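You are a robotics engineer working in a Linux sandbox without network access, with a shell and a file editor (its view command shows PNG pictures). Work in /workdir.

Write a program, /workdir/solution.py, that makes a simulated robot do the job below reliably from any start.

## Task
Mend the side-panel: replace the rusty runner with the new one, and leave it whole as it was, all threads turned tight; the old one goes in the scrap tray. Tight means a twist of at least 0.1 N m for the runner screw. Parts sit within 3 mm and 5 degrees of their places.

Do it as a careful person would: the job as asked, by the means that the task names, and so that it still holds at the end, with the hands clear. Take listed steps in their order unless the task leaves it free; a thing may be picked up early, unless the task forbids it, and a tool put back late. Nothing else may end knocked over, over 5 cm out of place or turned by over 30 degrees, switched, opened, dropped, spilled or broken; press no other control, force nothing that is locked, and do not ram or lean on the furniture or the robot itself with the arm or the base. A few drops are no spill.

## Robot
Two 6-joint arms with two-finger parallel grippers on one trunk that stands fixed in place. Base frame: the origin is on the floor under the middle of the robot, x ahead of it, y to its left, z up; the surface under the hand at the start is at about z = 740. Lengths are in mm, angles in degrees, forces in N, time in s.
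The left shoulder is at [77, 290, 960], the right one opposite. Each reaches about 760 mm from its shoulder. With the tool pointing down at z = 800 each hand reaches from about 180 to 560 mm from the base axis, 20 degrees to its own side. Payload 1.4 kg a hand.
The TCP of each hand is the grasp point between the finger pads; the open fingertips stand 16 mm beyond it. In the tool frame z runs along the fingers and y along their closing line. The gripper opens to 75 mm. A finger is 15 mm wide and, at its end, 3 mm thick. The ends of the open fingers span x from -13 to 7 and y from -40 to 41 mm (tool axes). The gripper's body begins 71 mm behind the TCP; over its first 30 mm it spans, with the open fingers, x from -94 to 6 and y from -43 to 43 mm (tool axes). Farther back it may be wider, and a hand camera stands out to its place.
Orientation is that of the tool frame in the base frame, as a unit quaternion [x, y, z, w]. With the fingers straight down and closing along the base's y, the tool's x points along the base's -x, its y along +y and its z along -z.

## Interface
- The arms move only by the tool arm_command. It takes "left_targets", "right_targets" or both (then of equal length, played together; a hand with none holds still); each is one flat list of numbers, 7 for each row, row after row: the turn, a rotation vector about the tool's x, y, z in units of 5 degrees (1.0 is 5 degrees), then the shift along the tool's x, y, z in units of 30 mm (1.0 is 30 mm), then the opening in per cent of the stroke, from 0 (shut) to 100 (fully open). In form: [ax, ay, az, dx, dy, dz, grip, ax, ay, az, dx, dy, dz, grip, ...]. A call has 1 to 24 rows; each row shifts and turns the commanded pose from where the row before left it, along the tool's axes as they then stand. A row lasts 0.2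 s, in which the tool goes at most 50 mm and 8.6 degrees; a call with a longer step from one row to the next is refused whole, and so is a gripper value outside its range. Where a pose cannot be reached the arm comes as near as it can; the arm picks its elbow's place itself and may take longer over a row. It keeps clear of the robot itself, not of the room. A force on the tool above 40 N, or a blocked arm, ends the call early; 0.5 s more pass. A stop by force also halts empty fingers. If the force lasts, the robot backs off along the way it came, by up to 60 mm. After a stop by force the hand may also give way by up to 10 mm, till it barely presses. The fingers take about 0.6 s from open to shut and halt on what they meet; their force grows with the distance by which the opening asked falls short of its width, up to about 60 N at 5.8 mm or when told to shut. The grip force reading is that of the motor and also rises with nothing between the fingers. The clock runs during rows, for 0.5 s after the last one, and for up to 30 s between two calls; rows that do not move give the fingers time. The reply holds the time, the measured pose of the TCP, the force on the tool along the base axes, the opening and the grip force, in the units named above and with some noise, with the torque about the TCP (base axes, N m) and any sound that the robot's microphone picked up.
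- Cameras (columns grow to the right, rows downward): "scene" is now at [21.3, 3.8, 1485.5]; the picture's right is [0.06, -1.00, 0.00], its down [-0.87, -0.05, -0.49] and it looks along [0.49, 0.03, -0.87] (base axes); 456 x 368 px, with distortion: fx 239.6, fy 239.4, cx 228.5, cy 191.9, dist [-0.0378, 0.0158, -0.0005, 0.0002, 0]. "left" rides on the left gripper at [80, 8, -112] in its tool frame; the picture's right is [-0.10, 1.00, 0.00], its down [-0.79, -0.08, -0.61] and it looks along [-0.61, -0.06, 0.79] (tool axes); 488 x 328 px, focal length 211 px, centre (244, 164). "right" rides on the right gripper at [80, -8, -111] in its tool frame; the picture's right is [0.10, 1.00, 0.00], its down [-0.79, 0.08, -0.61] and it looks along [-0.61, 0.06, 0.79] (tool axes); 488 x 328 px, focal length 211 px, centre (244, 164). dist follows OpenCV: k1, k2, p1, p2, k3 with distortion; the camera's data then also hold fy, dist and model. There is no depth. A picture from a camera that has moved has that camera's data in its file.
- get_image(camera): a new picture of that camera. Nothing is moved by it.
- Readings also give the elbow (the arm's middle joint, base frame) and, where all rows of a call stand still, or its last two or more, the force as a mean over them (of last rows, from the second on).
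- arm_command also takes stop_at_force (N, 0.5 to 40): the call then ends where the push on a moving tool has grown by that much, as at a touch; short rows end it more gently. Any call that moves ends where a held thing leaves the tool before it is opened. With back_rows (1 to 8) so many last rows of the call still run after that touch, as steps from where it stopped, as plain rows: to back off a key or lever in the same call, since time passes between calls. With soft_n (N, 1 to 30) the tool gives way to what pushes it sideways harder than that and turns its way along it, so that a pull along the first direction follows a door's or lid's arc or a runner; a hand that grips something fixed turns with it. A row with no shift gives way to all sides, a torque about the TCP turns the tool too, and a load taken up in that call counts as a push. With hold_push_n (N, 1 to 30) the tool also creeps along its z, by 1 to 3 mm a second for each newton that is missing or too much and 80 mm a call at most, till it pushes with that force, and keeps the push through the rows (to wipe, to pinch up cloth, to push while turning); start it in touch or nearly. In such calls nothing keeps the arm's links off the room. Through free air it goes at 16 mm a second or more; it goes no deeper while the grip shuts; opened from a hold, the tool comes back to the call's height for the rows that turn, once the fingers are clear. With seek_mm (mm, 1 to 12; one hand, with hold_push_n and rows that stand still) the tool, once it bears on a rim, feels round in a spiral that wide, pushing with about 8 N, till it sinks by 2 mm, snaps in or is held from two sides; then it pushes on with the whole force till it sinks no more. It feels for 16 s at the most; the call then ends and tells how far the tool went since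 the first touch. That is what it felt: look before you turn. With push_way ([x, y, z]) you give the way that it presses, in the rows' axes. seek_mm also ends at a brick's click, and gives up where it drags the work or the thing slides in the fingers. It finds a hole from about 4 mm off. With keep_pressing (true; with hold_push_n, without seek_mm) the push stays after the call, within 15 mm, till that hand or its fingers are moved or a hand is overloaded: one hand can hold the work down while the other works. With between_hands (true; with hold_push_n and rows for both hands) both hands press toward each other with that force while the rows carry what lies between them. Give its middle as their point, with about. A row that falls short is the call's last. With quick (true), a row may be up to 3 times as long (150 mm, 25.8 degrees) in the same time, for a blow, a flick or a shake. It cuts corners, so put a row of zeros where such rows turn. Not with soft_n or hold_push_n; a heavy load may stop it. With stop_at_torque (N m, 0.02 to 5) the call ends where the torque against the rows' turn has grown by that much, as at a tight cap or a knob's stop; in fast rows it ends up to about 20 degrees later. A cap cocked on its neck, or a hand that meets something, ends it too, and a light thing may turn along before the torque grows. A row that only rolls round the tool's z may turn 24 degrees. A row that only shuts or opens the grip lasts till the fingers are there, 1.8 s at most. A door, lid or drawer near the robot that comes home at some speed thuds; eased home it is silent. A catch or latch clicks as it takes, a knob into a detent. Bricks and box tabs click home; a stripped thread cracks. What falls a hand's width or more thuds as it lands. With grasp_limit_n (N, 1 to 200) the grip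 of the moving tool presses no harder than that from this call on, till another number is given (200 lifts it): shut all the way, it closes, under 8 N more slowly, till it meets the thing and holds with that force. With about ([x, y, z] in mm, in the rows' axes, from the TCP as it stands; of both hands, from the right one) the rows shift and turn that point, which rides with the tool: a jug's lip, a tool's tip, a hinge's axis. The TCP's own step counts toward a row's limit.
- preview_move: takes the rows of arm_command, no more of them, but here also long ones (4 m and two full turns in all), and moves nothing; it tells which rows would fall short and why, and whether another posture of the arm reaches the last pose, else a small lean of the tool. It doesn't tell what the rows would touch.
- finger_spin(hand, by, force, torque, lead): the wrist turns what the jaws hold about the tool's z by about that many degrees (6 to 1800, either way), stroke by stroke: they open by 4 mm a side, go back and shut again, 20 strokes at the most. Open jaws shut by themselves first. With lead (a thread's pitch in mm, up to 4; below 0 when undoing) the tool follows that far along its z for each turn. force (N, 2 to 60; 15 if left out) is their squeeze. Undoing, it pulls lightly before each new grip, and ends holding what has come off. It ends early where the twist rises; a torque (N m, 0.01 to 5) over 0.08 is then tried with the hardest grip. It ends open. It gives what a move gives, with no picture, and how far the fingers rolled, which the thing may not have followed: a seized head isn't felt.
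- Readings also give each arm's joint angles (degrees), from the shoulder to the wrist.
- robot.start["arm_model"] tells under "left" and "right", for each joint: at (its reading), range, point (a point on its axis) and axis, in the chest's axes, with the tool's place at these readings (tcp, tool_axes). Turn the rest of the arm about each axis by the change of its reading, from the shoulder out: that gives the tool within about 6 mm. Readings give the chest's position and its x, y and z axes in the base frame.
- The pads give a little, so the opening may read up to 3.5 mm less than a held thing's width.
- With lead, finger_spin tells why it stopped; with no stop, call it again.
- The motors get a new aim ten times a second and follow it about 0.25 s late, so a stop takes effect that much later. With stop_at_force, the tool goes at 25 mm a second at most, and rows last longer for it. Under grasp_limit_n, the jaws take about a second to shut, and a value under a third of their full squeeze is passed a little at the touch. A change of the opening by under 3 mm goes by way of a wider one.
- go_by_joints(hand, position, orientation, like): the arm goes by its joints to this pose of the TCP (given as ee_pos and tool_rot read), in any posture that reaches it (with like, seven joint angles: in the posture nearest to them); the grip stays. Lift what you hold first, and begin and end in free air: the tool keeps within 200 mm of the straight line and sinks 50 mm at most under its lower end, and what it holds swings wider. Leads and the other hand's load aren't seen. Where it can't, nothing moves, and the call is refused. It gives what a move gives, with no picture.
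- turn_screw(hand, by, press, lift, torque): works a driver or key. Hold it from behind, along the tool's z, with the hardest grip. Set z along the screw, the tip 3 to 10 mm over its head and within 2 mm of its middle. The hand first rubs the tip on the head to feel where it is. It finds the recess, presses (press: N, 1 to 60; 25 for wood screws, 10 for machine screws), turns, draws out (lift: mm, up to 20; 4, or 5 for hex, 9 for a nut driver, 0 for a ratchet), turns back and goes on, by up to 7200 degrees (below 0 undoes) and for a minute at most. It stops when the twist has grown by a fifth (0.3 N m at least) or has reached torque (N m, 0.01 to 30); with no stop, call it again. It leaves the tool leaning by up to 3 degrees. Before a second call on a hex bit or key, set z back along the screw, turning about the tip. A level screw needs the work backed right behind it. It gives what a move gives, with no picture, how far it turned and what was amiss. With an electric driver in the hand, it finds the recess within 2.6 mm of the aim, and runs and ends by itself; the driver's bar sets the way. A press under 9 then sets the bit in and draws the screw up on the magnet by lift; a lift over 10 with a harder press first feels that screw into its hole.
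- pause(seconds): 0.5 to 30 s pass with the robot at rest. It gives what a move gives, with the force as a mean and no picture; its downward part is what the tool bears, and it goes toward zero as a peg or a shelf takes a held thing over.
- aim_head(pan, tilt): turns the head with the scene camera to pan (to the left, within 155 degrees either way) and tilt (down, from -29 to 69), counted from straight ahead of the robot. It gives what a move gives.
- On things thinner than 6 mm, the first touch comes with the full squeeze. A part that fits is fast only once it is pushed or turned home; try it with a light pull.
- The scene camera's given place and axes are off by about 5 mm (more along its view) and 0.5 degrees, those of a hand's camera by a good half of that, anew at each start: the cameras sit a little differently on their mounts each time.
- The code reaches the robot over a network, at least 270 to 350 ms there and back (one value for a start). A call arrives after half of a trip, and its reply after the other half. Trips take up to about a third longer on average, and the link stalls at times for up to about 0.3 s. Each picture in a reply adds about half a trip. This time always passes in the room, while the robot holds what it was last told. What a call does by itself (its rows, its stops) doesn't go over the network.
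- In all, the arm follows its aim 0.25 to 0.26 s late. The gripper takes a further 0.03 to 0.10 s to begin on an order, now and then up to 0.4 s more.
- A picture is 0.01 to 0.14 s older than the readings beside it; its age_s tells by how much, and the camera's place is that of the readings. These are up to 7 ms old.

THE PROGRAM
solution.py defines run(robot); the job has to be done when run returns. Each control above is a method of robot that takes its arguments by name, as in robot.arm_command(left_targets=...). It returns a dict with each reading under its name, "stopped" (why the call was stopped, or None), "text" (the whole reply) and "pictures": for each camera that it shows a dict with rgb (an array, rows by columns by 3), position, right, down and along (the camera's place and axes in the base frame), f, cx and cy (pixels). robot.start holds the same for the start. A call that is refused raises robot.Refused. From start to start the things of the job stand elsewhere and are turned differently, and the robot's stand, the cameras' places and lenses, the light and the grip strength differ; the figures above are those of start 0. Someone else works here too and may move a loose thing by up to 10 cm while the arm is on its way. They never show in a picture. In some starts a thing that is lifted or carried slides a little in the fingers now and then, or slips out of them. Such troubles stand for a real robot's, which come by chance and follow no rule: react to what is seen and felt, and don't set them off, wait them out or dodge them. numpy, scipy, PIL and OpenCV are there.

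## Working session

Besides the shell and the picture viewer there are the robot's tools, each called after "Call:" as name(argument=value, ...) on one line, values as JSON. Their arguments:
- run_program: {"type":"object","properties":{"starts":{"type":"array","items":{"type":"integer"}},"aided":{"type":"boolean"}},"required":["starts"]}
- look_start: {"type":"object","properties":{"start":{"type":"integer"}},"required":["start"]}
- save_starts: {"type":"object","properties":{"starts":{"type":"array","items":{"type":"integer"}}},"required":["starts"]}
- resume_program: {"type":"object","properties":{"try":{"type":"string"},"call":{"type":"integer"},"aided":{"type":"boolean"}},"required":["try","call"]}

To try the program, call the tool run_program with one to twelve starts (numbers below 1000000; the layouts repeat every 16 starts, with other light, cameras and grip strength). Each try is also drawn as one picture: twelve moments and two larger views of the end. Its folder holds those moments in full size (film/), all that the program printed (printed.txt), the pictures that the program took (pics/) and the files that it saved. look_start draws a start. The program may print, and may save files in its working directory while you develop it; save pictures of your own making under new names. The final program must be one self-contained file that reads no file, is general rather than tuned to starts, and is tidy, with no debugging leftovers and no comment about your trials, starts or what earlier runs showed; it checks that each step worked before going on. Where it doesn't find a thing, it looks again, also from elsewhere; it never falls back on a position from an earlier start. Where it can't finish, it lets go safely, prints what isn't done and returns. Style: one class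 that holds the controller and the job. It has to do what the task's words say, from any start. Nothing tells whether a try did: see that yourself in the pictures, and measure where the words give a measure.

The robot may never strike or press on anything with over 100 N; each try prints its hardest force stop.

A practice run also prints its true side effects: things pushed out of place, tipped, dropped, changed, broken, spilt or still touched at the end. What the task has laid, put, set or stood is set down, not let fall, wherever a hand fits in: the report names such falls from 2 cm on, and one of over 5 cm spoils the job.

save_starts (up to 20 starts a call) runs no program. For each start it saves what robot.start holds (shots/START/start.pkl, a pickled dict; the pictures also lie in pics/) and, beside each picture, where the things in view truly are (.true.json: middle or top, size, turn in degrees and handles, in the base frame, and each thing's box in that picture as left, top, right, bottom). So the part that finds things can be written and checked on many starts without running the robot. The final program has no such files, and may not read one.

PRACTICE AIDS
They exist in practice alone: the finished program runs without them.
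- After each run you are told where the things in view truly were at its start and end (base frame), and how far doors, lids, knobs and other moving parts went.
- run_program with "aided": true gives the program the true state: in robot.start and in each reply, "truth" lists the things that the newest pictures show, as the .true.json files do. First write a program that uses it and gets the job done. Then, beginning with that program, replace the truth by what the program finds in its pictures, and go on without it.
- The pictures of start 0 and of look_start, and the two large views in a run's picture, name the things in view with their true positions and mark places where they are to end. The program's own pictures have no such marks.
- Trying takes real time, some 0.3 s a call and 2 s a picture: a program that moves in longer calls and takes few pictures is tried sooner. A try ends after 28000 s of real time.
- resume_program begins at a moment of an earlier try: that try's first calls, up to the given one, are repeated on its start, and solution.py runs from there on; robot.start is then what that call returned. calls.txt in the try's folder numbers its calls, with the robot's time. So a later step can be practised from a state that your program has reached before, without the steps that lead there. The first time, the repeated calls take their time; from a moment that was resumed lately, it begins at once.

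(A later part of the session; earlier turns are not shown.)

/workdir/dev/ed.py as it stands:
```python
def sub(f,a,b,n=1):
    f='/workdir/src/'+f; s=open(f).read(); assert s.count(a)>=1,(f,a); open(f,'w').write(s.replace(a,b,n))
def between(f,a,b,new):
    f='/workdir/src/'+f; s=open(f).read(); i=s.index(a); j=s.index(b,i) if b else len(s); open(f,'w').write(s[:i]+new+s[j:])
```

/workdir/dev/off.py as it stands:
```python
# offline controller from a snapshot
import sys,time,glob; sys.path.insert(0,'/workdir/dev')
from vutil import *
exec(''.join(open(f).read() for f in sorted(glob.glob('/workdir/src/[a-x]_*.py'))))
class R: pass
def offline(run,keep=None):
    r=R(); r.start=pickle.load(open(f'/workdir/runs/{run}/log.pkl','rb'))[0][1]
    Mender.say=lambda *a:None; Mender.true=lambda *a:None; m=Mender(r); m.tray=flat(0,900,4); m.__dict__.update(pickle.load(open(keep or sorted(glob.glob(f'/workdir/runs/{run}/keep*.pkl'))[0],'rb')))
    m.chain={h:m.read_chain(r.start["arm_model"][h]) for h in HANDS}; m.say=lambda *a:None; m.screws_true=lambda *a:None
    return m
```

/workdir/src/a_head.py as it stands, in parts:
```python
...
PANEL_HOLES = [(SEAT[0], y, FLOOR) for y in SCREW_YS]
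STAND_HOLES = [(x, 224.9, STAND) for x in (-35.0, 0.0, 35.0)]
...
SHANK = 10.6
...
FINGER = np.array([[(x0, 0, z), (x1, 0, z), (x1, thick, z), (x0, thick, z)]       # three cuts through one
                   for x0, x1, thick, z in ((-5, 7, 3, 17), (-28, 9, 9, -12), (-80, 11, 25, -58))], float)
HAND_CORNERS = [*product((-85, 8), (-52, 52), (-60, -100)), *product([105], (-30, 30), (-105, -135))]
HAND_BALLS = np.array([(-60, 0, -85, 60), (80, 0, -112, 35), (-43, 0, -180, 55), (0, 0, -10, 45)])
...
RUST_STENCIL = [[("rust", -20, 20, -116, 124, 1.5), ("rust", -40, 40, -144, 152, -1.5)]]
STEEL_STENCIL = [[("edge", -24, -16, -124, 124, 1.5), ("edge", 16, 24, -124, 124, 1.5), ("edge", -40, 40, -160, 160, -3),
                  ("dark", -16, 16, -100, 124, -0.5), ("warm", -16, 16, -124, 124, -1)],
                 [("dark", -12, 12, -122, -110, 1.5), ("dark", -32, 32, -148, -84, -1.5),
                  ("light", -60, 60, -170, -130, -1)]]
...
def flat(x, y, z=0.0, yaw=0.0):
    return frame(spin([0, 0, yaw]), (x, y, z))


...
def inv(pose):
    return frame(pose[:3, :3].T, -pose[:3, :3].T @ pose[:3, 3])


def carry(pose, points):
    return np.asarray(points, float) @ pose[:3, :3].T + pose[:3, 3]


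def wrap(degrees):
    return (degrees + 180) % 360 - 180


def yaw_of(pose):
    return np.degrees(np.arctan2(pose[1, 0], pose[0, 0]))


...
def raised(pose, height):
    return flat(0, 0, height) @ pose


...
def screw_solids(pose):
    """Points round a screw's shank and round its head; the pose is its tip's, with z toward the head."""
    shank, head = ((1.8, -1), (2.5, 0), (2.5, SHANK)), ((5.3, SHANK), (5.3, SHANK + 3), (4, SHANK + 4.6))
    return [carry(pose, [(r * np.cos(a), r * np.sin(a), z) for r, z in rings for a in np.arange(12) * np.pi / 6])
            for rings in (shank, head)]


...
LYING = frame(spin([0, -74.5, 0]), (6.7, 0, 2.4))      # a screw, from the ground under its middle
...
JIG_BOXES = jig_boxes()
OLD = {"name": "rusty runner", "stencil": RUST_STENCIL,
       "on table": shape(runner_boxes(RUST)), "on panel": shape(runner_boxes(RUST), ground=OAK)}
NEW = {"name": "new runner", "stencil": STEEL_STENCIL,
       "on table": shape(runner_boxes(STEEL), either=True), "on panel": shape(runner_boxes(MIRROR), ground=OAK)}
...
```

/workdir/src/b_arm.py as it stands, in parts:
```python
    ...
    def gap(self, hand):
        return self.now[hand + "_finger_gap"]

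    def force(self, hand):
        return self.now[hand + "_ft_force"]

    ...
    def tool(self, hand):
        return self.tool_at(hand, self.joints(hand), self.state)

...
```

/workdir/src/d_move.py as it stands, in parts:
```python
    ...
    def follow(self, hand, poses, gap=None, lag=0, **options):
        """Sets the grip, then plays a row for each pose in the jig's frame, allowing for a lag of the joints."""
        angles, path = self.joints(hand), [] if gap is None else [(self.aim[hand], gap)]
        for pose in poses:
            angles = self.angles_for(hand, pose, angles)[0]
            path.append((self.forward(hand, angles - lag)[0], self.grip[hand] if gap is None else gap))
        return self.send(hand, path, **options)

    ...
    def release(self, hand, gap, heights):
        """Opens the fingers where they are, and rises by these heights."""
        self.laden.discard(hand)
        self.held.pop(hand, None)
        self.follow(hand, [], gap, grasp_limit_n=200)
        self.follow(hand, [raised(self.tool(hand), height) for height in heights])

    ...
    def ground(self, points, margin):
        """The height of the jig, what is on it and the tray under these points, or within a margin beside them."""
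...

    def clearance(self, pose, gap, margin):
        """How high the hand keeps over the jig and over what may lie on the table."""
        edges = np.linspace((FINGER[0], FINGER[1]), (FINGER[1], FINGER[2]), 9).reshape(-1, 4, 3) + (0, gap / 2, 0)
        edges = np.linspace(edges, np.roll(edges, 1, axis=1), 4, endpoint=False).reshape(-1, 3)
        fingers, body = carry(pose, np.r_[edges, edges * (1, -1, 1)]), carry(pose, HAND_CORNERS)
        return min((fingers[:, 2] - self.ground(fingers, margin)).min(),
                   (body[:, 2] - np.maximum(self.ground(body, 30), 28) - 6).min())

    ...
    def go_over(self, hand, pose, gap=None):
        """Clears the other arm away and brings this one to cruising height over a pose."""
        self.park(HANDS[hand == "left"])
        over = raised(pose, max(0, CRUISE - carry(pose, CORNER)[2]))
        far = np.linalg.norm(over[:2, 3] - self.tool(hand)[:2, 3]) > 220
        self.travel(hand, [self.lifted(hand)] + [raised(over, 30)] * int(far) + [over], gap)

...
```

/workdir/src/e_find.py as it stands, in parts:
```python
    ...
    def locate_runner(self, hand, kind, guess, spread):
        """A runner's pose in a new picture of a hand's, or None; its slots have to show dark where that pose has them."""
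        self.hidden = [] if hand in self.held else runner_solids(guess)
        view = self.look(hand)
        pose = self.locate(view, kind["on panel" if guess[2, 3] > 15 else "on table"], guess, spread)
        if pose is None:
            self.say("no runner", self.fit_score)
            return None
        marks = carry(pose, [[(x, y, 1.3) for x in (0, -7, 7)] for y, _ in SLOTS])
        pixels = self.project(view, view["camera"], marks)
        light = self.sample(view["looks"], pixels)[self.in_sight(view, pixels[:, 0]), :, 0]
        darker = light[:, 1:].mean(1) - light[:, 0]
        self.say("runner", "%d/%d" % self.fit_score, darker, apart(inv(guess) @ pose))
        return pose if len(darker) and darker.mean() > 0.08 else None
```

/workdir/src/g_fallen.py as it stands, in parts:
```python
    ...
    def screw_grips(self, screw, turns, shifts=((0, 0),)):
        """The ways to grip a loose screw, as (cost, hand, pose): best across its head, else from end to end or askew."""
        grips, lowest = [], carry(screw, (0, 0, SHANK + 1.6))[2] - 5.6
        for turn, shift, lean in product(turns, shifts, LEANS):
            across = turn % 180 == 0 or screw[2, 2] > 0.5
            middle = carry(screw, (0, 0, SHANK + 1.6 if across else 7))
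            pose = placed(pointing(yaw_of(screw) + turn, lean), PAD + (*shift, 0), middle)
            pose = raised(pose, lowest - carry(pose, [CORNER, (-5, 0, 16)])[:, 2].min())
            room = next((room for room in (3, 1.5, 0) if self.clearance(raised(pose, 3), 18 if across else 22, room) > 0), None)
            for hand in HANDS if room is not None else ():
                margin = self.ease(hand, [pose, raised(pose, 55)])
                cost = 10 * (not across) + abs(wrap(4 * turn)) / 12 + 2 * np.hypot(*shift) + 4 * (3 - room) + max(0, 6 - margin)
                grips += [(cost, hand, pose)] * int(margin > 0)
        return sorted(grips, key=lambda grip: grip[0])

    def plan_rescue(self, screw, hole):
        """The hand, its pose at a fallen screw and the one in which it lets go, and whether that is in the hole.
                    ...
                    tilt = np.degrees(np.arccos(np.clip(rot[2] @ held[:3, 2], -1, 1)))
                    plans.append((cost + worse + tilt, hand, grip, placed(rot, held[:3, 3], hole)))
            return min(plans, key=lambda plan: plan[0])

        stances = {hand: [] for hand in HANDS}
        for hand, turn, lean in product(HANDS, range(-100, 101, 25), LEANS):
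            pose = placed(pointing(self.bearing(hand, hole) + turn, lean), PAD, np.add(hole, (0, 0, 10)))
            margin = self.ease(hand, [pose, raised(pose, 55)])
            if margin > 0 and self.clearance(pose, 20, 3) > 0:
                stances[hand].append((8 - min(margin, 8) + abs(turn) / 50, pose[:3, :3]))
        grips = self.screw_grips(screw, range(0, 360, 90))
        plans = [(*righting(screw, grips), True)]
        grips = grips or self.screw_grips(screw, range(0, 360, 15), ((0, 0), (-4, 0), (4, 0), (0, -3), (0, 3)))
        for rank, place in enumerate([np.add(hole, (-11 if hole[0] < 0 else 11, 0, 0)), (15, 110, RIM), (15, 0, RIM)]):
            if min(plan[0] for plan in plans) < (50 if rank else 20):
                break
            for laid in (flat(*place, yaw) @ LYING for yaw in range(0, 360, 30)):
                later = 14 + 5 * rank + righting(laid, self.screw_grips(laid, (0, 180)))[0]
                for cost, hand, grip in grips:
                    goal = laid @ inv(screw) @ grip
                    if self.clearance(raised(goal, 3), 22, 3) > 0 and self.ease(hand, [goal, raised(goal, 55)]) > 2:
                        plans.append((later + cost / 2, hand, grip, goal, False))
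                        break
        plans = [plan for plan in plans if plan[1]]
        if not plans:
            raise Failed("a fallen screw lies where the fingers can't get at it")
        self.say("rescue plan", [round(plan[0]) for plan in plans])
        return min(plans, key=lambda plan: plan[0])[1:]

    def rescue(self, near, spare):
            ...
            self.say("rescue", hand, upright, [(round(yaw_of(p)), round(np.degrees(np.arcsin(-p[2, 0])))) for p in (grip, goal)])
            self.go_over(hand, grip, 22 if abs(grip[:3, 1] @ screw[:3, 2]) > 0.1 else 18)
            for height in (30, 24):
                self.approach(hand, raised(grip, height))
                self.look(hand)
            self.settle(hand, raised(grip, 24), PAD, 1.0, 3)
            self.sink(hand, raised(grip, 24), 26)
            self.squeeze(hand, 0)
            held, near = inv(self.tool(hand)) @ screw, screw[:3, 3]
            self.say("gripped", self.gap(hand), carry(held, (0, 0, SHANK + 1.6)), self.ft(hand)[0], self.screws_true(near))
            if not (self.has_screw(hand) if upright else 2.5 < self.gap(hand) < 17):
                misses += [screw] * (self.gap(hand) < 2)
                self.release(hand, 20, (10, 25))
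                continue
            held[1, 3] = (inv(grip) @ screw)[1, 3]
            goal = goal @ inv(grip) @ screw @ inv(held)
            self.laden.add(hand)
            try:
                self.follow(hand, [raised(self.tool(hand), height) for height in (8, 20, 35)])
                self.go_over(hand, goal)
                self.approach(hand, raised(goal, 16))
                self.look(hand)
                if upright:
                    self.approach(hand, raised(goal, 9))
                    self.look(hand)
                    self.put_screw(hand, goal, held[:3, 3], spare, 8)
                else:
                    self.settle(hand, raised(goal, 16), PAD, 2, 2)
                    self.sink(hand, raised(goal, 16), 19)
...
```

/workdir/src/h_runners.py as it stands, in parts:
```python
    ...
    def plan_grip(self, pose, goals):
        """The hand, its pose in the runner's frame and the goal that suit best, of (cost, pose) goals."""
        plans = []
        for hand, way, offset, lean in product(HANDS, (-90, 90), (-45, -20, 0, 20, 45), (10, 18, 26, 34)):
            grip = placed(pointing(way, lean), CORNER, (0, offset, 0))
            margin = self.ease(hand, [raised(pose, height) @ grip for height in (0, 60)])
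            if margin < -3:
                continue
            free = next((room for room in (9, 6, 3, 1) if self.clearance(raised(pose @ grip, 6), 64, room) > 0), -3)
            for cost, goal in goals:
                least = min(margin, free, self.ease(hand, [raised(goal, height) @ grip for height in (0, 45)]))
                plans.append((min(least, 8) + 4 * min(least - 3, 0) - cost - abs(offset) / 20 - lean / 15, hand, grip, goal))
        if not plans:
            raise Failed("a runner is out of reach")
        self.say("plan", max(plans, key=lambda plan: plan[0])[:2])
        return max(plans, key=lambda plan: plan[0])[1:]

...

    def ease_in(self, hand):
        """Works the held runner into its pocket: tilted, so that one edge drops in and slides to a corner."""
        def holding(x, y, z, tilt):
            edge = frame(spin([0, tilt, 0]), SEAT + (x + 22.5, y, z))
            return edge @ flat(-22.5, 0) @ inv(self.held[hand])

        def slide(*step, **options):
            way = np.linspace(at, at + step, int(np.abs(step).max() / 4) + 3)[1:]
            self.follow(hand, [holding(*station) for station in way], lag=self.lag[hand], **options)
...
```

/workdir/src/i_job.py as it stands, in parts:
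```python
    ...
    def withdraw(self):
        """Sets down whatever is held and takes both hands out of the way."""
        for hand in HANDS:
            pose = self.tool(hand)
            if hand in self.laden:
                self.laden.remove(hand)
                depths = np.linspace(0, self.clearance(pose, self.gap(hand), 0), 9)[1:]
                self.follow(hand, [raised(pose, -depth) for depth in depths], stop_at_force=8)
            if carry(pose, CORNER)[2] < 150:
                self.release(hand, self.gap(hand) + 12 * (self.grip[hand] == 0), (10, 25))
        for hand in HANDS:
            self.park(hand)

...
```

```bash
cd /workdir; for s in 73 77; do echo == $s; grep -vE "   lag|settled|stroke|   back|KEEP|  slid" runs/024_start$s/out.txt | cut -c1-190 | sed -n '10,140p'; done
```

```text
== 73
#76 t=216 turning left 14 100
#105 t=300 === STAGE take the first screw out
#105 t=300 move left 23
#120 t=328 pinch [ 0.78 -0.77  0.92] 9.5 [-0.2 -0.5  2.5] [([-25, -85, 31], -100, 0)] [-0.26  1.34  1.05 -1.15 -0.31 -0.2 ]
#121 t=331 pulled 7 [-0.37 -0.42  1.6 ] 9.5 [-1.2  1.2 -1. ] [([-25, -84, 32], -100, 0)]
#122 t=332 pulled 11.8 [-1.42 -0.01  5.53] 9.5 [ 0.3 -0.1 -1.6] [([-26, -84, 36], -100, 1)]
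#124 t=338 peck 0 [0.12 0.75 7.51] [ 0.03 -1.02 -6.  ] 9.5 [-1.5 -0.5  6. ] [([-34, 226, 21], -66, 0)]
#126 t=341 let go [([-35, 226, 20], -66, 0)] ([27, -232, 6], -159, 0)
#126 t=341 === STAGE take the second screw out
#126 t=341 move left 14
#141 t=368 pinch [-0.37  0.23 -0.65] 9.5 [ 0.4 -0.6  2. ] [([-25, 10, 31], -92, 0)] [-0.15  1.44  1.19 -1.18 -0.   -0.15]
#142 t=371 pulled 7 [-0.07 -0.42  1.9 ] 9.5 [-0.4 -0.4 -1.1] [([-26, 10, 32], -92, 0)]
#143 t=372 pulled 11.6 [-0.91  0.69  7.39] 9.5 [ 0.  -0.3 -0.5] [([-27, 11, 38], -92, 1)]
#146 t=380 peck 0 [-0.53  0.7   8.48] [ 0.06  0.12 -5.06] 9.5 [-1.4  0.1  6.2] [([0, 225, 22], -65, 0)]
#148 t=383 let go [([0, 226, 20], -65, 0)] ([27, -232, 6], -159, 0)
#148 t=383 === STAGE take the third screw out
#148 t=383 move left 14
#163 t=410 pinch [ 0.1 -0.2  0. ] 9.4 [-0.7  0.1  1.9] [([-25, 105, 31], -102, 0)] [-0.06  1.44  1.57 -1.45 -0.2  -0.26]
#164 t=412 pulled 7 [-0.15  0.26  4.01] 9.4 [ 0.4  0.  -1.1] [([-26, 106, 35], -102, 0)]
#166 t=417 peck 0 [-0.15 -0.29  7.69] [ 0.49 -0.55 -5.12] 9.4 [-0.5  0.5  5.1] [([35, 224, 22], -84, 0)]
#168 t=420 let go [([35, 225, 20], -85, 0)] ([27, -232, 6], -159, 0)
#168 t=420 === STAGE scrap the rusty runner
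#170 t=423 scrap tray 0.69335914 [-33.03 314.27   0.     0.     0.    96.  ]
#170 t=423 in tray? [-385.73 -147.04]
#170 t=423 plan (7.333333333333333, 'left')
#170 t=423 goal [-33.03 314.27   4.     0.     0.    96.  ] [  0.    -3.13  16.8  122.05 122.05 -10.68]
#172 t=430 runner 146/283 [0.16 0.19 0.22] [-0.31 -0.3  -1.14 -0.58 -0.8   0.29]
#174 t=434 runner 146/291 [0.14 0.2  0.1 ] [-0.02 -0.01 -0.27  0.04 -0.05  0.01]
#176 t=440 landed [-0.72  0.77  4.38  0.35  0.47 -0.19] [-0.6  1.7  0.9]
#177 t=442 gripped 44.3 [-0.12 -0.3   4.21  0.11  0.08 -0.01] [ 0.2 -1.8  3.1]
#178 t=443 sweep 20.0
#179 t=446 DROP [-28.69  65.14  88.1   97.97 141.92  -8.66]
#180 t=447 PRINT Looking for the rusty runner: the left hand lost what it carried.
#180 t=447 letting go [-29.62  68.64  67.22   0.31   0.52  20.97] [ 1.8 -0.9 -0.4] ([-33, 50, 35], -76, 0)
#184 t=454 scrap tray 0.69293606 [-33.03 314.27   0.     0.     0.    96.  ]
#185 t=454 rusty runner 0.63050014 [-20.37  52.78   0.     0.     0.    12.97]
#186 t=454 rusty runner 0.65350264 [-35.96  49.18   0.     0.     0.    12.97]
#186 t=454 rests [-35.96  49.18  27.3    0.     0.    12.97] ([-33, 50, 35], -76, 0)
#186 t=454 in tray? [-335.44  -97.21]
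#186 t=454 plan (7.333333333333333, 'left')
#186 t=454 goal [-33.03 314.27   4.     0.     0.    96.  ] [  0.    -3.13  16.8  122.05 122.05 -10.68]
#188 t=462 runner 145/287 [0.17 0.23 0.2 ] [ 3.44 -0.48  1.09 -0.19 -3.    1.42]
#190 t=466 runner 146/286 [0.16 0.3  0.16] [-0.28 -0.12 -0.53 -0.15  0.27 -0.03]
#192 t=472 landed [ 0.59 -0.56  4.68 -0.01  0.08  0.12] [0.3 0.1 0.8]
#193 t=474 gripped 44.5 [ 0.44 -0.81  4.67 -0.03  0.05 -0.2 ] [-0.8  0.2  3.1]
#194 t=475 sweep 20.0
#195 t=479 DROP [-28.69 312.95  90.06  -8.52 170.43   0.12]
#196 t=481 PRINT Looking for the rusty runner: the left hand lost what it carried.
#196 t=481 letting go [-33.39 313.23  69.51   0.18   0.68  95.7 ] [ 1.3  0.1 -0.2] ([-29, 294, 10], 4, 0)
#200 t=486 scrap tray 0.69061214 [-33.03 314.27   0.     0.     0.    96.  ]
#201 t=486 rusty runner 0.47517624 [-21.83 299.31   0.     0.     0.    95.7 ]
#202 t=486 rusty runner 0.48125097 [-21.43 295.33   0.     0.     0.    95.7 ]
#202 t=486 rests [-21.43 295.33   4.     0.     0.    95.7 ] ([-29, 294, 10], 4, 0)
#202 t=486 in tray? [12.45 27.58]
#202 t=486 === STAGE seat the new runner
#203 t=486 new runner 0.6161984 [  24.57 -231.66    0.      0.      0.    -68.  ]
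#203 t=486 rests [  24.57 -231.66    0.      0.      0.    -68.  ] ([27, -232, 6], -159, 0)
#203 t=486 plan (7.333333333333333, 'right')
#203 t=486 goal [-25.    0.   27.3   0.    0.    0. ] [   0.      3.13   16.8  -122.05  122.05   10.68]
#205 t=499 runner 117/201 [0.97 0.93 1.01] [ 1.23  3.57 -1.91  0.1  -0.48 -1.17]
#207 t=504 runner 146/246 [1.12 0.7  0.92] [ 0.    0.32 -0.28 -0.01  0.04 -0.05]
#209 t=509 landed [ 0.42  0.02  4.66  0.22  0.21 -0.05] [ 0.3 -0.3  0.6]
#210 t=511 gripped 44.3 [ 0.05 -0.42  3.65  0.09  0.12 -0.06] [-0.9 -0.7  1.5]
#211 t=512 sweep 18.6
#212 t=515 DROP [  12.95 -225.81   92.55  -46.61  164.54    4.2 ]
#213 t=516 PRINT Looking for the new runner: the right hand lost what it carried.
#213 t=516 letting go [  10.61 -225.79   71.86   -0.36    0.6   -58.22] [ 1.3 -0.1 -0.7] ([18, -236, 6], -153, 0)
#216 t=520 no runner (np.float64(40.3271811781614), 137)
#216 t=520 lies False ([18, -236, 6], -153, 0)
#218 t=523 new runner 0.63255256 [  15.71 -235.85    0.      0.      0.    -62.23]
#218 t=523 rests [  15.71 -235.85    0.      0.      0.    -62.23] ([18, -236, 6], -153, 0)
#218 t=523 plan (7.333333333333333, 'right')
#218 t=523 goal [-25.    0.   27.3   0.    0.    0. ] [   0.      3.13   16.8  -122.05  122.05   10.68]
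#220 t=529 runner 120/201 [0.94 0.96 1.04] [ 0.68  3.74 -1.8   0.34 -2.12 -0.45]
#222 t=532 runner 156/291 [1.17 0.71 0.91] [-0.31  0.47 -0.69  0.26  1.71  0.  ]
#224 t=538 landed [-0.16  0.72  5.61  0.01  0.19  0.08] [-0.1  0.   0.9]
#225 t=540 gripped 44.3 [0.03 0.41 4.45 0.12 0.16 0.08] [-1.1  0.1  1.8]
#226 t=541 sweep 19.2
#227 t=544 DROP [  18.68 -229.79   88.54  -65.89  158.57    6.21]
#228 t=546 PRINT Looking for the new runner: the right hand lost what it carried.
#228 t=546 letting go [  15.49 -230.41   67.56   -0.69    0.99  -44.34] [ 1.2  0.3 -0.8] ([16, -240, 18], -144, 8)
#231 t=548 runner 51/142 [ 0.76 -0.01 -0.01] [ 9.08 -1.16  0.43  0.02 -0.   -7.19]
#231 t=548 lies (array([  46.17, -237.58,  -15.42,    6.7 ,    2.84,  -51.48]), np.float64(306.02462454429804)) ([16, -240, 18], -144, 8)
#231 t=548 plan (7.333333333333333, 'right')
#231 t=548 goal [-25.    0.   27.3   0.    0.    0. ] [   0.      3.13   16.8  -122.05  122.05   10.68]
#233 t=552 runner 114/200 [0.96 0.91 0.99] [-1.62 -4.68 -1.   -0.04 -0.38 -2.59]
#235 t=556 runner 138/275 [1.02 0.72 0.92] [-0.1  -0.16 -0.6   0.12  0.01 -0.07]
#237 t=562 landed [-0.44 -0.27  4.73 -0.2  -0.08  0.05] [ 1.5 -0.7 -0.2]
#238 t=563 gripped 44.3 [-0.89 -0.09  4.57  0.01  0.2   0.09] [-0.1  0.6  1.6]
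#239 t=565 sweep 19.6
#240 t=569 carried 44.3 ([-24, -2, 83], -89, 1)
#242 t=572 runner 59/80 [0.92 0.49 0.67] [ 1.74 -0.01  0.69 -0.36  0.06  0.19]
#252 t=590 letting go [-25.73   1.43  26.55   1.48   0.45   0.58] [ 0.1 -0.9  1.3] ([-25, 0, 33], -90, 0)
#255 t=593 runner 105/143 [1.15 0.71 0.7 ] [ 1.2  -1.91  1.16 -0.1   0.01 -0.44]
#255 t=593 lies (array([ 0.49, -0.47,  1.16, -0.1 ,  0.01,  0.14]), np.float64(0.8395883334342656)) ([-25, 0, 33], -90, 0)
#255 t=593 WITHDRAW None
#258 t=600 PRINT real s 820
== 77
#85 t=223 turning left 28 70
#125 t=323 === STAGE take the first screw out
#125 t=323 move right 41
#141 t=360 pinch [ 0.03 -0.17 -0.16] 9.4 [ 0.  -0.7  1.4] [([-25, -85, 31], -94, 0)] [-0.07  2.36  1.46 -1.2  -0.26 -0.13]
#142 t=362 pulled 7 [1.67 0.27 7.66] 9.4 [-0.4  1.3 -1.7] [([-24, -85, 38], -94, 0)]
#145 t=371 peck 0 [ 0.57 -0.22  6.99] [ 0.38  0.22 -4.39] 9.4 [-1.2 -0.7  3. ] [([-34, 225, 22], -66, 0)]
#147 t=374 let go [([-35, 225, 20], -66, 0)] ([71, -260, 6], -4, 0)
#147 t=374 === STAGE take the second screw out
#147 t=374 move left 32
#163 t=408 pinch [-0.03 -0.51 -0.84] 9.7 [-0.9  0.1  2.2] [([-25, 9, 31], 54, 0)] [ 0.08  1.76  0.9  -1.21  0.14 -0.27]
#164 t=411 pulled 7 [-0.55  0.27  3.28] 9.7 [ 0.5  0.3 -0.1] [([-26, 10, 34], 54, 1)]
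#165 t=412 pulled 12.0 [-0.29  1.12  8.19] 9.7 [-1.9  0.7 -0.7] [([-26, 11, 39], 54, 1)]
#167 t=418 peck 0 [ 0.25 -0.85  8.8 ] [ 5.67 -2.02 -0.2 ] 9.7 [0.3 0.2 1. ] [([6, 222, 28], 76, 1)]
#170 t=425 peck 1 [-2.11  0.33  6.31] [-0.23  0.37 -5.12] 9.7 [-1.5 -0.4  2.8] [([1, 225, 22], 76, 0)]
#172 t=428 let go [([0, 225, 20], 75, 0)] ([71, -260, 6], -4, 0)
#172 t=428 === STAGE take the third screw out
#172 t=428 move left 23
#188 t=457 pinch [ 0.39 -0.14  0.25] 9.7 [-0.2 -0.4  3.6] [([-25, 105, 31], -116, 0)] [-0.12  1.88  1.57 -1.49 -0.27 -0.05]
#189 t=460 pulled 7 [ 0.26 -0.44  4.38] 9.7 [-1.4  0.4 -1.5] [([-25, 105, 35], -116, 0)]
#191 t=465 peck 0 [ 0.08 -0.36  7.79] [ 0.54  0.02 -5.71] 9.7 [-0.6 -0.7  3.1] [([36, 225, 21], -101, 0)]
#193 t=468 let go [([35, 225, 20], -101, 0)] ([71, -260, 6], -4, 0)
#193 t=468 === STAGE scrap the rusty runner
#195 t=471 scrap tray 0.7029468 [-17.1  350.35   0.     0.     0.   100.  ]
#195 t=471 in tray? [-414.84 -178.48]
#195 t=471 plan (np.float64(-6.179296269444346), 'left')
#195 t=471 goal [-17.1  350.35   4.     0.     0.   100.  ] [ -0.    48.97  16.62 107.91 107.91 -32.99]
#197 t=478 runner 201/343 [0.34 0.11 0.13] [ 0.14  0.2  -0.66 -0.2  -0.48  0.03]
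#199 t=482 runner 213/394 [0.22 0.08 0.08] [-0.32  0.04  0.32  0.08 -0.03 -0.02]
#201 t=488 landed [ 0.5   0.2   5.27 -0.02  0.1   0.07] [0.6 0.1 0.8]
#202 t=490 gripped 44.3 [ 0.28 -0.17  4.38 -0.28  0.16 -0.03] [ 1.2 -0.1  2.6]
#203 t=491 sweep 19.47796240777665
#204 t=494 DROP [-39.53 101.63  89.49  90.57 120.36 -28.39]
#205 t=495 PRINT Looking for the rusty runner: the left hand lost what it carried.
#205 t=495 letting go [-28.46  55.79  65.34   0.28   0.67  16.22] [ 1.5 -1.   0.1] ([-28, 38, 35], -79, 0)
#209 t=502 scrap tray 0.7035922 [-17.1  350.35   0.     0.     0.   100.  ]
#210 t=502 rusty runner 0.59640235 [-8.47 39.09  0.    0.    0.   12.22]
#211 t=502 rusty runner 0.6364109 [-28.02  34.86   0.     0.     0.    12.22]
#211 t=502 rests [-28.02  34.86  27.3    0.     0.    12.22] ([-28, 38, 35], -79, 0)
#211 t=502 in tray? [-381.72 -141.9 ]
#211 t=502 plan (5.733333333333333, 'left')
#211 t=502 goal [-17.1  350.35   4.     0.     0.   100.  ] [ -0.     3.97  16.62 107.91 107.91 -32.99]
#213 t=511 runner 126/251 [0.23 0.15] [ 0.7   2.19  0.11 -0.45 -1.25 -1.44]
#215 t=515 runner 152/336 [0.23 0.11 0.14] [0.04 1.19 0.99 0.14 0.09 0.02]
#217 t=520 landed [-0.4   0.35  4.41  0.05 -0.05  0.08] [-0.6  0.5  0.7]
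#218 t=522 gripped 44.3 [-0.18  0.96  3.51  0.12 -0.14  0.11] [ 0.  -0.5  2.1]
#219 t=524 sweep 20.0
#220 t=526 DROP [-30.77 118.66  85.21  72.05 131.52 -22.05]
#221 t=528 PRINT Looking for the rusty runner: the left hand lost what it carried.
#221 t=528 letting go [-28.69 114.98  64.6    0.65   0.91  32.74] [ 1.4 -0.5 -0.9] ([-33, 78, 35], -70, 0)
#225 t=535 scrap tray 0.7040427 [-17.1  350.35   0.     0.     0.   100.  ]
#226 t=535 rusty runner 0.6224444 [-17.11  79.06   0.     0.     0.    20.74]
#227 t=535 rusty runner 0.6528694 [-37.23  75.72   0.     0.     0.    20.74]
#227 t=535 rests [-37.23  75.72  27.3    0.     0.    20.74] ([-33, 78, 35], -70, 0)
#227 t=535 in tray? [-337.86 -102.07]
#227 t=535 plan (6.266666666666667, 'left')
#227 t=535 goal [-17.1  350.35   4.     0.     0.   100.  ] [ -0.     1.62  17.01 112.84 112.84 -26.05]
#229 t=543 runner 128/257 [0.19 0.18] [ 4.72 -1.93 -0.07 -0.41 -1.3  -0.23]
#231 t=547 runner 142/315 [0.39 0.1  0.17] [-0.14  0.01 -0.03 -0.23 -0.09 -0.03]
#233 t=553 landed [-0.18 -0.37  5.13  0.04  0.07  0.11] [0.  0.2 0.8]
#234 t=555 gripped 44.3 [-0.46  0.03  3.83 -0.01  0.29 -0.1 ] [ 0.4 -1.2  2.8]
#235 t=556 sweep 20.0
#236 t=560 carried 44.3 ([-26, 346, 70], 10, 3)
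#240 t=569 letting go [-14.72 350.39   2.07  -0.67  -0.13  99.9 ] [-1.  -0.5  1. ] ([-16, 349, 11], 10, 2)
#244 t=575 scrap tray 0.7163286 [-17.1  350.35   0.     0.     0.   100.  ]
#245 t=575 rusty runner 0.50397205 [ -4.64 352.45   0.     0.     0.    99.9 ]
#246 t=575 rusty runner 0.512111 [ -8.58 351.76   0.     0.     0.    99.9 ]
#246 t=575 rests [ -8.58 351.76   4.     0.     0.    99.9 ] ([-16, 349, 10], 10, 0)
#246 t=575 in tray? [13.37 30.63]
#246 t=575 === STAGE seat the new runner
#247 t=575 new runner 0.44019648 [  69.55 -256.68    0.      0.      0.     84.  ]
#247 t=575 rests [  69.55 -256.68    0.      0.      0.     84.  ] ([71, -260, 6], -4, 0)
#247 t=575 plan (-10.733333333333334, 'right')
#247 t=575 goal [-40.  -40.   28.8   0.    0.   20. ] [ -0.     1.62  17.01 112.84 112.84 -26.05]
#249 t=588 runner 107/228 [0.92 0.87] [-2.12 -1.76 -1.45  0.39 -0.15  1.87]
#251 t=591 runner 165/324 [0.55 1.   1.11] [ 0.21 -1.59 -0.76 -0.15  0.14  0.03]
#253 t=597 landed [ 0.04 -0.4   6.23 -0.1   0.16 -0.  ] [ 0.2 -0.1  0.8]
#254 t=599 gripped 44.3 [0.51 0.38 5.15 0.02 0.07 0.13] [-3.5  0.7  1.5]
#255 t=600 sweep 20.0
#256 t=604 DROP [-22.28 -72.51 101.1   76.65 136.4  -16.8 ]
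#257 t=606 PRINT Looking for the new runner: the right hand lost what it carried.
#257 t=606 letting go [-21.29 -73.77  78.06   0.35  -0.25  31.25] [-1.5 -1.4 -0.3] ([-14, -93, 43], -54, 8)
#260 t=609 runner 71/145 [-0.02  0.04] [-4.19  1.54  0.98  0.01  0.07  4.81]
#260 t=609 lies False ([-14, -93, 43], -54, 8)
#262 t=613 new runner 0.77129734 [  19.9  -112.87    0.      0.      0.     39.25]
#263 t=613 new runner 0.8880899 [-12.73 -98.21   0.     0.     0.    39.25]
#263 t=613 rests [-12.73 -98.21  34.27  -2.72  -8.72  39.17] ([-14, -93, 43], -54, 8)
#263 t=613 plan (np.float64(1.1211682804870005), 'right')
#263 t=613 goal [-25.    0.   27.3   0.    0.    0. ] [   0.     20.76   17.07 -117.56  117.56   18.62]
#265 t=623 runner 79/139 [1.02 0.87 0.76] [ 3.52  3.57  2.76  0.06  1.55 -3.3 ]
#267 t=627 runner 75/132 [0.88 0.89 0.9 ] [-0.19 -0.12 -0.24 -0.    0.07  0.05]
#269 t=632 landed [-0.45 -0.27  4.52  0.16  0.05 -0.07] [0.7 0.3 0.5]
#270 t=634 gripped 44.3 [-0.1  -0.37  4.31  0.06 -0.03  0.07] [-1.2 -0.2  1.4]
#271 t=636 sweep 20.0
#272 t=638 DROP [ -26.96  -12.04   97.44 -130.02  106.13   21.12]
#273 t=640 PRINT Looking for the new runner: the right hand lost what it carried.
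#273 t=640 letting go [-20.63 -30.61  76.65  -0.02  -0.02  11.39] [0.  0.3 0.7] ([-23, -33, 35], -79, 0)
#276 t=642 runner 60/97 [1.04 1.33] [-2.73 -1.48  2.12  0.13  0.02 -0.66]
#276 t=642 lies (array([  2.  , -32.61,   2.18,   0.11,   0.19,  10.73]), np.float64(38.65266568913318)) ([-23, -33, 35], -79, 0)
#276 t=642 plan (6.8, 'right')
#276 t=642 goal [-25.    0.   27.3   0.    0.    0. ] [   0.      0.76   17.07 -117.56  117.56   18.62]
#278 t=646 runner 90/143 [0.93 0.7  0.68] [ 0.14 -1.46  0.71 -0.51  0.04  0.31]
#280 t=650 runner 91/146 [0.91 0.68 0.55] [ 0.16  0.93  0.03  0.18 -0.    0.11]
#282 t=655 landed [-0.15 -0.17  4.79  0.08 -0.09 -0.03] [ 2.4  0.2 -0.1]
#283 t=657 gripped 44.3 [-0.72 -0.8   2.7  -0.   -0.01  0.06] [-2.9 -1.6  0.3]
#284 t=659 sweep 20.0
#285 t=661 carried 44.3 ([-30, -3, 74], -90, 1)
#287 t=664 runner 64/100 [0.88 0.8  0.44] [-0.43 -0.25 -0.94  0.48  0.02 -0.21]
#297 t=682 letting go [-26.2    0.76  27.32   1.49   0.44   0.37] [-3.9 -1.8 -0.1] ([-25, 0, 33], -90, 0)
#300 t=685 runner 98/143 [0.97 0.9  0.71] [ 1.56 -0.5   1.23 -0.16  0.01 -0.2 ]
#300 t=685 lies (array([ 0.36,  0.27,  1.23, -0.16,  0.01,  0.18]), np.float64(0.6864824235019795)) ([-25, 0, 33], -90, 0)
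#300 t=685 WITHDRAW None
#303 t=692 PRINT real s 938
```

```bash
cd /workdir; python3 - <<'E'
import sys; sys.path.insert(0,'/workdir/dev')
from ed import *
sub('g_fallen.py','''            room = next((room for room in (3, 1.5, 0) if self.clearance(raised(pose, 3), 18 if across else 22, room) > 0), None)
''','''            gaps = (18, 13, 8) if across else (22, 17, 12)
            room = next((room for room in (3, 1.5, 0) if self.clearance(raised(pose, 3), gaps, room) > 0), None)
''')
sub('g_fallen.py','self.clearance(pose, 20, 3)','self.clearance(pose, [20], 3)')
sub('g_fallen.py','self.clearance(raised(goal, 3), 22, 3)','self.clearance(raised(goal, 3), [22], 3)')
sub('h_runners.py','self.clearance(raised(pose @ grip, 6), 64, room)','self.clearance(raised(pose @ grip, 6), (64, 58, 52), room)')
sub('i_job.py','self.clearance(pose, self.gap(hand), 0)','self.clearance(pose, [self.gap(hand)], 0)')
between('d_move.py','    def clearance','    def ease','''    def clearance(self, pose, gaps, margin):
        """How high the hand, at each of these openings, keeps over the jig and over what may lie on the table."""
        fingers = carry(pose, [(FINGER_EDGES + (0, gap / 2, 0)) * (1, side, 1) for gap in gaps for side in (-1, 1)])
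        body = carry(pose, HAND_CORNERS)
        return min((fingers[..., 2] - self.ground(fingers, margin)).min(),
                   (body[:, 2] - np.maximum(self.ground(body, 30), 28) - 6).min())

''')
sub('a_head.py','HAND_CORNERS =','''FINGER_CUTS = np.r_[np.linspace(*FINGER[:2], 9), np.linspace(*FINGER[1:], 5)[1:]]
FINGER_EDGES = np.linspace(FINGER_CUTS, np.roll(FINGER_CUTS, 1, axis=1), 4, endpoint=False).reshape(-1, 3)
HAND_CORNERS =''')
sub('g_fallen.py','''                self.follow(hand, [raised(self.tool(hand), height) for height in (8, 20, 35)])
                self.go_over(hand, goal)
''','''                self.follow(hand, [raised(gripped, height) for height in (8, 18, 28)])
                if self.force(hand)[2] < -4.5:      # something fixed is between the fingers
                    self.follow(hand, [raised(gripped, height) for height in (14, 4, -4)])
                    self.release(hand, 20, (10, 25))
                    misses.append(screw)
                    continue
                self.go_over(hand, goal)
''')
sub('g_fallen.py','''            held, near = inv(self.tool(hand)) @ screw, screw[:3, 3]
''','''            gripped, near = self.tool(hand), screw[:3, 3]
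            held = inv(gripped) @ screw
''')
sub('a_head.py','"stencil": RUST_STENCIL,','"stencil": RUST_STENCIL, "slots": 0.04,')
sub('a_head.py','"stencil": STEEL_STENCIL,','"stencil": STEEL_STENCIL, "slots": 0.3,')
sub('e_find.py','darker.mean() > 0.08','darker.mean() > kind["slots"]')
E
cat > dev/pl3.py <<'E'
from off import *
m=offline(sys.argv[1]); rng=np.random.default_rng(int(sys.argv[2])); m.tray=flat(0,400,4,90)
m.screws={PANEL_HOLES[0]:6,STAND_HOLES[1]:4.3}
def sample(kind):
    while True:
        x,y={'wall':(-25+rng.choice([-1,1])*rng.uniform(11,16),rng.uniform(-100,120)),'chan':(rng.uniform(-44,-6),rng.uniform(-105,125)),
             'panel':(rng.uniform(-62,32),rng.uniform(-100,149)),'gap':(rng.uniform(-60,60),rng.uniform(150,260))}[kind]
        yaw=rng.uniform(0,360); z=m.ground(np.array([x,y,0.]),0); p=flat(x,y,max(z,0),yaw)@LYING
        P=np.concatenate(screw_solids(p)); g=m.ground(P,0)
        if (g<P[:,2]+1.0).all() and (g>z-1).all(): return p
for kind in ('wall','chan','panel','gap')*int(sys.argv[3]):
    p=sample(kind); t0=time.time()
    try:
        hand,grip,goal,up=m.plan_rescue(p,STAND_HOLES[2]); h=carry(inv(grip),carry(p,(0,0,SHANK+1.6)))
        pl=(hand,up,'turn',round(wrap(yaw_of(grip)-yaw_of(p))),'lean',round(np.degrees(np.arcsin(-grip[2,0]))),h.round(),goal[:2,3].round(),[r for r in(3,1.5,0,-1) if m.clearance(raised(grip,3),[18],r)>0][:1])
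    except Failed as e: pl='NO PLAN'
    print(kind,carry(p,(0,0,7)).round(),round(yaw_of(p)),'t %.0f'%(time.time()-t0),pl,flush=True)
E
cd dev; (python3 pl3.py 024_start74 1 8 > /tmp/p1.txt &  python3 pl3.py 024_start73 2 8 > /tmp/p2.txt; wait); sort /tmp/p1.txt; sort /tmp/p2.txt
```

```text
chan [-15. -99.  33.] 80 t 20 NO PLAN
chan [-17.  27.  33.] -33 t 3 ('left', True, 'turn', -180, 'lean', 41, array([ 1., -0., 13.]), array([ 33., 233.]), [1.5])
chan [-17.  61.  33.] -40 t 2 ('left', True, 'turn', -180, 'lean', 36, array([ 1.,  0., 12.]), array([ 34., 232.]), [1.5])
chan [-18.  76.  33.] -52 t 2 ('left', True, 'turn', -180, 'lean', 41, array([ 1.,  0., 13.]), array([ 33., 233.]), [0])
chan [-19.  30.  33.] -6 t 2 ('left', True, 'turn', -180, 'lean', 41, array([ 1.,  0., 13.]), array([ 33., 233.]), [3])
chan [-21. -97.  33.] 7 t 9 ('left', False, 'turn', 90, 'lean', 26, array([ 1., -5., 12.]), array([ 42., 227.]), [1.5])
chan [-27.  -9.  33.] 141 t 10 ('left', False, 'turn', -90, 'lean', 21, array([ 1.,  5., 12.]), array([ 43., 223.]), [3])
chan [-28.  48.  33.] 131 t 7 ('left', False, 'turn', 90, 'lean', 11, array([ 1., -5., 11.]), array([ 45., 226.]), [1.5])
gap [ 31. 184.   4.] 130 t 16 ('left', False, 'turn', 135, 'lean', 1, array([ 5., -4., 10.]), array([ 46., 224.]), [3])
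gap [ 33. 181.   4.] -31 t 15 ('left', False, 'turn', -60, 'lean', -9, array([-1.,  4., 11.]), array([ 45., 227.]), [1.5])
gap [ 36. 224.  24.] -56 t 3 ('left', True, 'turn', 0, 'lean', -34, array([ 0.,  0., 13.]), array([ 27., 225.]), [3])
gap [ 44. 220.  24.] -68 t 2 ('left', True, 'turn', 0, 'lean', -34, array([ 0.,  0., 13.]), array([ 27., 225.]), [3])
gap [ 45. 196.   4.] 30 t 15 ('left', False, 'turn', 60, 'lean', 1, array([-2., -1., 11.]), array([ 43., 224.]), [3])
gap [-16. 186.   4.] -102 t 6 ('left', False, 'turn', -180, 'lean', 11, array([ 1., -0., 11.]), array([ 43., 230.]), [3])
gap [-41. 188.   4.] 30 t 13 ('left', False, 'turn', -120, 'lean', 11, array([ 3.,  4., 11.]), array([ 45., 225.]), [3])
gap [-42. 256.   4.] 145 t 16 ('left', False, 'turn', 120, 'lean', 6, array([ 3., -4., 11.]), array([ 46., 225.]), [3])
panel [  3. -56.  32.] 94 t 12 ('left', False, 'turn', 90, 'lean', 26, array([ 4., -5., 11.]), array([ 45., 225.]), [1.5])
panel [ 21. -21.  32.] 22 t 3 ('left', True, 'turn', -180, 'lean', 41, array([ 1.,  0., 13.]), array([ 33., 233.]), [3])
panel [-18.  99.  33.] -47 t 3 ('left', True, 'turn', -180, 'lean', 41, array([ 1.,  0., 13.]), array([ 33., 233.]), [3])
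panel [-29. -47.  33.] 27 t 3 ('left', True, 'turn', -180, 'lean', 36, array([ 1.,  0., 12.]), array([ 34., 232.]), [0])
panel [-35. -22.  33.] -10 t 16 ('left', False, 'turn', -180, 'lean', 11, array([ 5.,  0., 11.]), array([ 45., 227.]), [0])
panel [-56. -80.  32.] -70 t 16 ('left', False, 'turn', -105, 'lean', 26, array([-1.,  5., 13.]), array([ 38., 223.]), [3])
panel [19. 82. 32.] -78 t 2 ('left', True, 'turn', -180, 'lean', 41, array([ 1.,  0., 13.]), array([ 33., 233.]), [0])
panel [22.  4. 32.] 104 t 7 ('left', False, 'turn', 90, 'lean', 41, array([ 1., -5., 13.]), array([ 40., 228.]), [0])
wall [ -41. -100.   33.] -103 t 15 ('left', False, 'turn', -165, 'lean', 21, array([ 5.,  4., 10.]), array([ 41., 225.]), [1.5])
wall [-10.  18.  33.] 73 t 10 ('left', False, 'turn', -165, 'lean', 11, array([ 6.,  4., 10.]), array([ 43., 224.]), [3])
wall [-11. -16.  33.] -91 t 9 ('left', False, 'turn', -90, 'lean', 41, array([ 1.,  5., 13.]), array([ 40., 221.]), [0])
wall [-38.  18.  33.] -142 t 10 ('left', False, 'turn', 0, 'lean', 1, array([ 1.,  3., 10.]), array([ 46., 231.]), [0])
wall [-38.  20.  33.] -85 t 11 ('left', False, 'turn', -90, 'lean', 11, array([ 5.,  5., 11.]), array([ 48., 226.]), [1.5])
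wall [-38. 114.  33.] -98 t 17 ('left', False, 'turn', -90, 'lean', 11, array([ 5.,  5., 11.]), array([ 48., 226.]), [3])
wall [-39. 113.  33.] 90 t 7 ('left', False, 'turn', 90, 'lean', 11, array([ 1., -5., 11.]), array([ 45., 226.]), [0])
wall [-41. -95.  33.] 104 t 14 ('left', False, 'turn', 75, 'lean', 41, array([-2., -5., 15.]), array([ 39., 232.]), [0])
chan [-17.  -1.  33.] -45 t 2 ('left', True, 'turn', -180, 'lean', 41, array([ 1.,  0., 13.]), array([ 35., 233.]), [3])
chan [-19. 110.  33.] -138 t 8 ('left', False, 'turn', -90, 'lean', 41, array([ 1.,  5., 13.]), array([ 39., 225.]), [1.5])
chan [-21.  86.  33.] 78 t 8 ('left', False, 'turn', 0, 'lean', -14, array([ 1.,  0., 12.]), array([ 46., 234.]), [0])
chan [-22. 116.  33.] 93 t 2 ('left', True, 'turn', 0, 'lean', -19, array([ 1.,  0., 12.]), array([ 31., 226.]), [3])
chan [-24.  36.  33.] 124 t 7 ('left', False, 'turn', 0, 'lean', 16, array([ 1.,  0., 12.]), array([ 46., 228.]), [0])
chan [-30.  89.  33.] -37 t 19 ('left', False, 'turn', -150, 'lean', -4, array([ 5.,  3., 11.]), array([ 47., 223.]), [3])
chan [-31.   8.  33.] 167 t 7 ('left', False, 'turn', 0, 'lean', 6, array([ 1.,  0., 11.]), array([ 46., 230.]), [3])
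chan [-36. -79.  33.] 65 t 8 ('left', False, 'turn', 105, 'lean', 26, array([ 2., -2., 12.]), array([ 41., 223.]), [0])
gap [  2. 191.   4.] -4 t 8 ('left', False, 'turn', -90, 'lean', 21, array([ 1.,  5., 12.]), array([ 43., 225.]), [3])
gap [ 14. 181.   4.] -33 t 10 ('left', False, 'turn', -60, 'lean', -9, array([-1.,  4., 11.]), array([ 48., 226.]), [1.5])
gap [ 21. 198.   4.] 52 t 12 ('left', False, 'turn', 30, 'lean', 1, array([ 1., -3., 10.]), array([ 46., 220.]), [3])
gap [ 24. 181.   4.] 175 t 5 ('left', False, 'turn', 90, 'lean', -4, array([ 1., -5., 11.]), array([ 48., 224.]), [1.5])
gap [ 34. 224.  24.] -19 t 3 ('left', True, 'turn', -180, 'lean', 41, array([ 1., -0., 13.]), array([ 35., 233.]), [3])
gap [ 38. 188.   4.] 132 t 15 ('left', False, 'turn', -30, 'lean', 26, array([-3.,  3., 14.]), array([ 44., 221.]), [3])
gap [ 57. 161.  24.] 157 t 8 ('left', False, 'turn', 90, 'lean', -4, array([ 1., -5., 11.]), array([ 48., 224.]), [0])
gap [-38. 183.   4.] 20 t 11 ('left', False, 'turn', -105, 'lean', 1, array([ 2.,  5., 10.]), array([ 47., 225.]), [1.5])
panel [  8. 119.  32.] 59 t 17 ('left', False, 'turn', 120, 'lean', -4, array([ 4., -4., 11.]), array([ 48., 225.]), [3])
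panel [ 13. 102.  32.] 175 t 8 ('left', False, 'turn', 0, 'lean', 16, array([ 1.,  0., 12.]), array([ 46., 228.]), [3])
panel [ 22. 108.  32.] -147 t 11 ('left', False, 'turn', -30, 'lean', 36, array([-2.,  3., 15.]), array([ 43., 220.]), [1.5])
panel [-13.  69.  33.] -95 t 10 ('left', False, 'turn', -90, 'lean', 36, array([-1.,  5., 14.]), array([ 37., 225.]), [1.5])
panel [-33.  13.  33.] -132 t 2 ('left', True, 'turn', -180, 'lean', 41, array([ 1.,  0., 13.]), array([ 35., 233.]), [3])
panel [11. 67. 32.] 90 t 6 ('left', False, 'turn', 0, 'lean', 1, array([ 1.,  0., 10.]), array([ 46., 231.]), [0])
panel [15. 14. 32.] 96 t 9 ('left', False, 'turn', 0, 'lean', 21, array([ 1.,  0., 12.]), array([ 46., 227.]), [3])
panel [21. 52. 32.] -27 t 1 ('left', True, 'turn', -180, 'lean', 41, array([ 1.,  0., 13.]), array([ 35., 233.]), [3])
wall [-12. -52.  33.] -62 t 17 ('left', False, 'turn', -120, 'lean', 41, array([ 3.,  4., 11.]), array([ 40., 229.]), [1.5])
wall [-14.  15.  33.] 39 t 2 ('left', True, 'turn', -180, 'lean', 41, array([ 1.,  0., 13.]), array([ 35., 233.]), [1.5])
wall [-14. 107.  33.] 40 t 1 ('left', True, 'turn', -180, 'lean', 41, array([ 1.,  0., 13.]), array([ 35., 233.]), [0])
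wall [-36.   4.  33.] -71 t 19 ('left', False, 'turn', -105, 'lean', 6, array([ 2.,  5., 11.]), array([ 46., 225.]), [1.5])
wall [-36. -56.  33.] -146 t 9 ('left', False, 'turn', 0, 'lean', 31, array([ 1.,  0., 12.]), array([ 46., 225.]), [0])
wall [-37.  -5.  33.] 157 t 6 ('left', False, 'turn', 0, 'lean', 11, array([ 1., -0., 11.]), array([ 46., 229.]), [1.5])
wall [-37. -53.  33.] -48 t 17 ('left', False, 'turn', -120, 'lean', 16, array([ 7.,  4., 10.]), array([ 47., 224.]), [3])
wall [-39. -55.  33.] 88 t 11 ('left', False, 'turn', 90, 'lean', 16, array([ 5., -5., 11.]), array([ 47., 224.]), [3])
```

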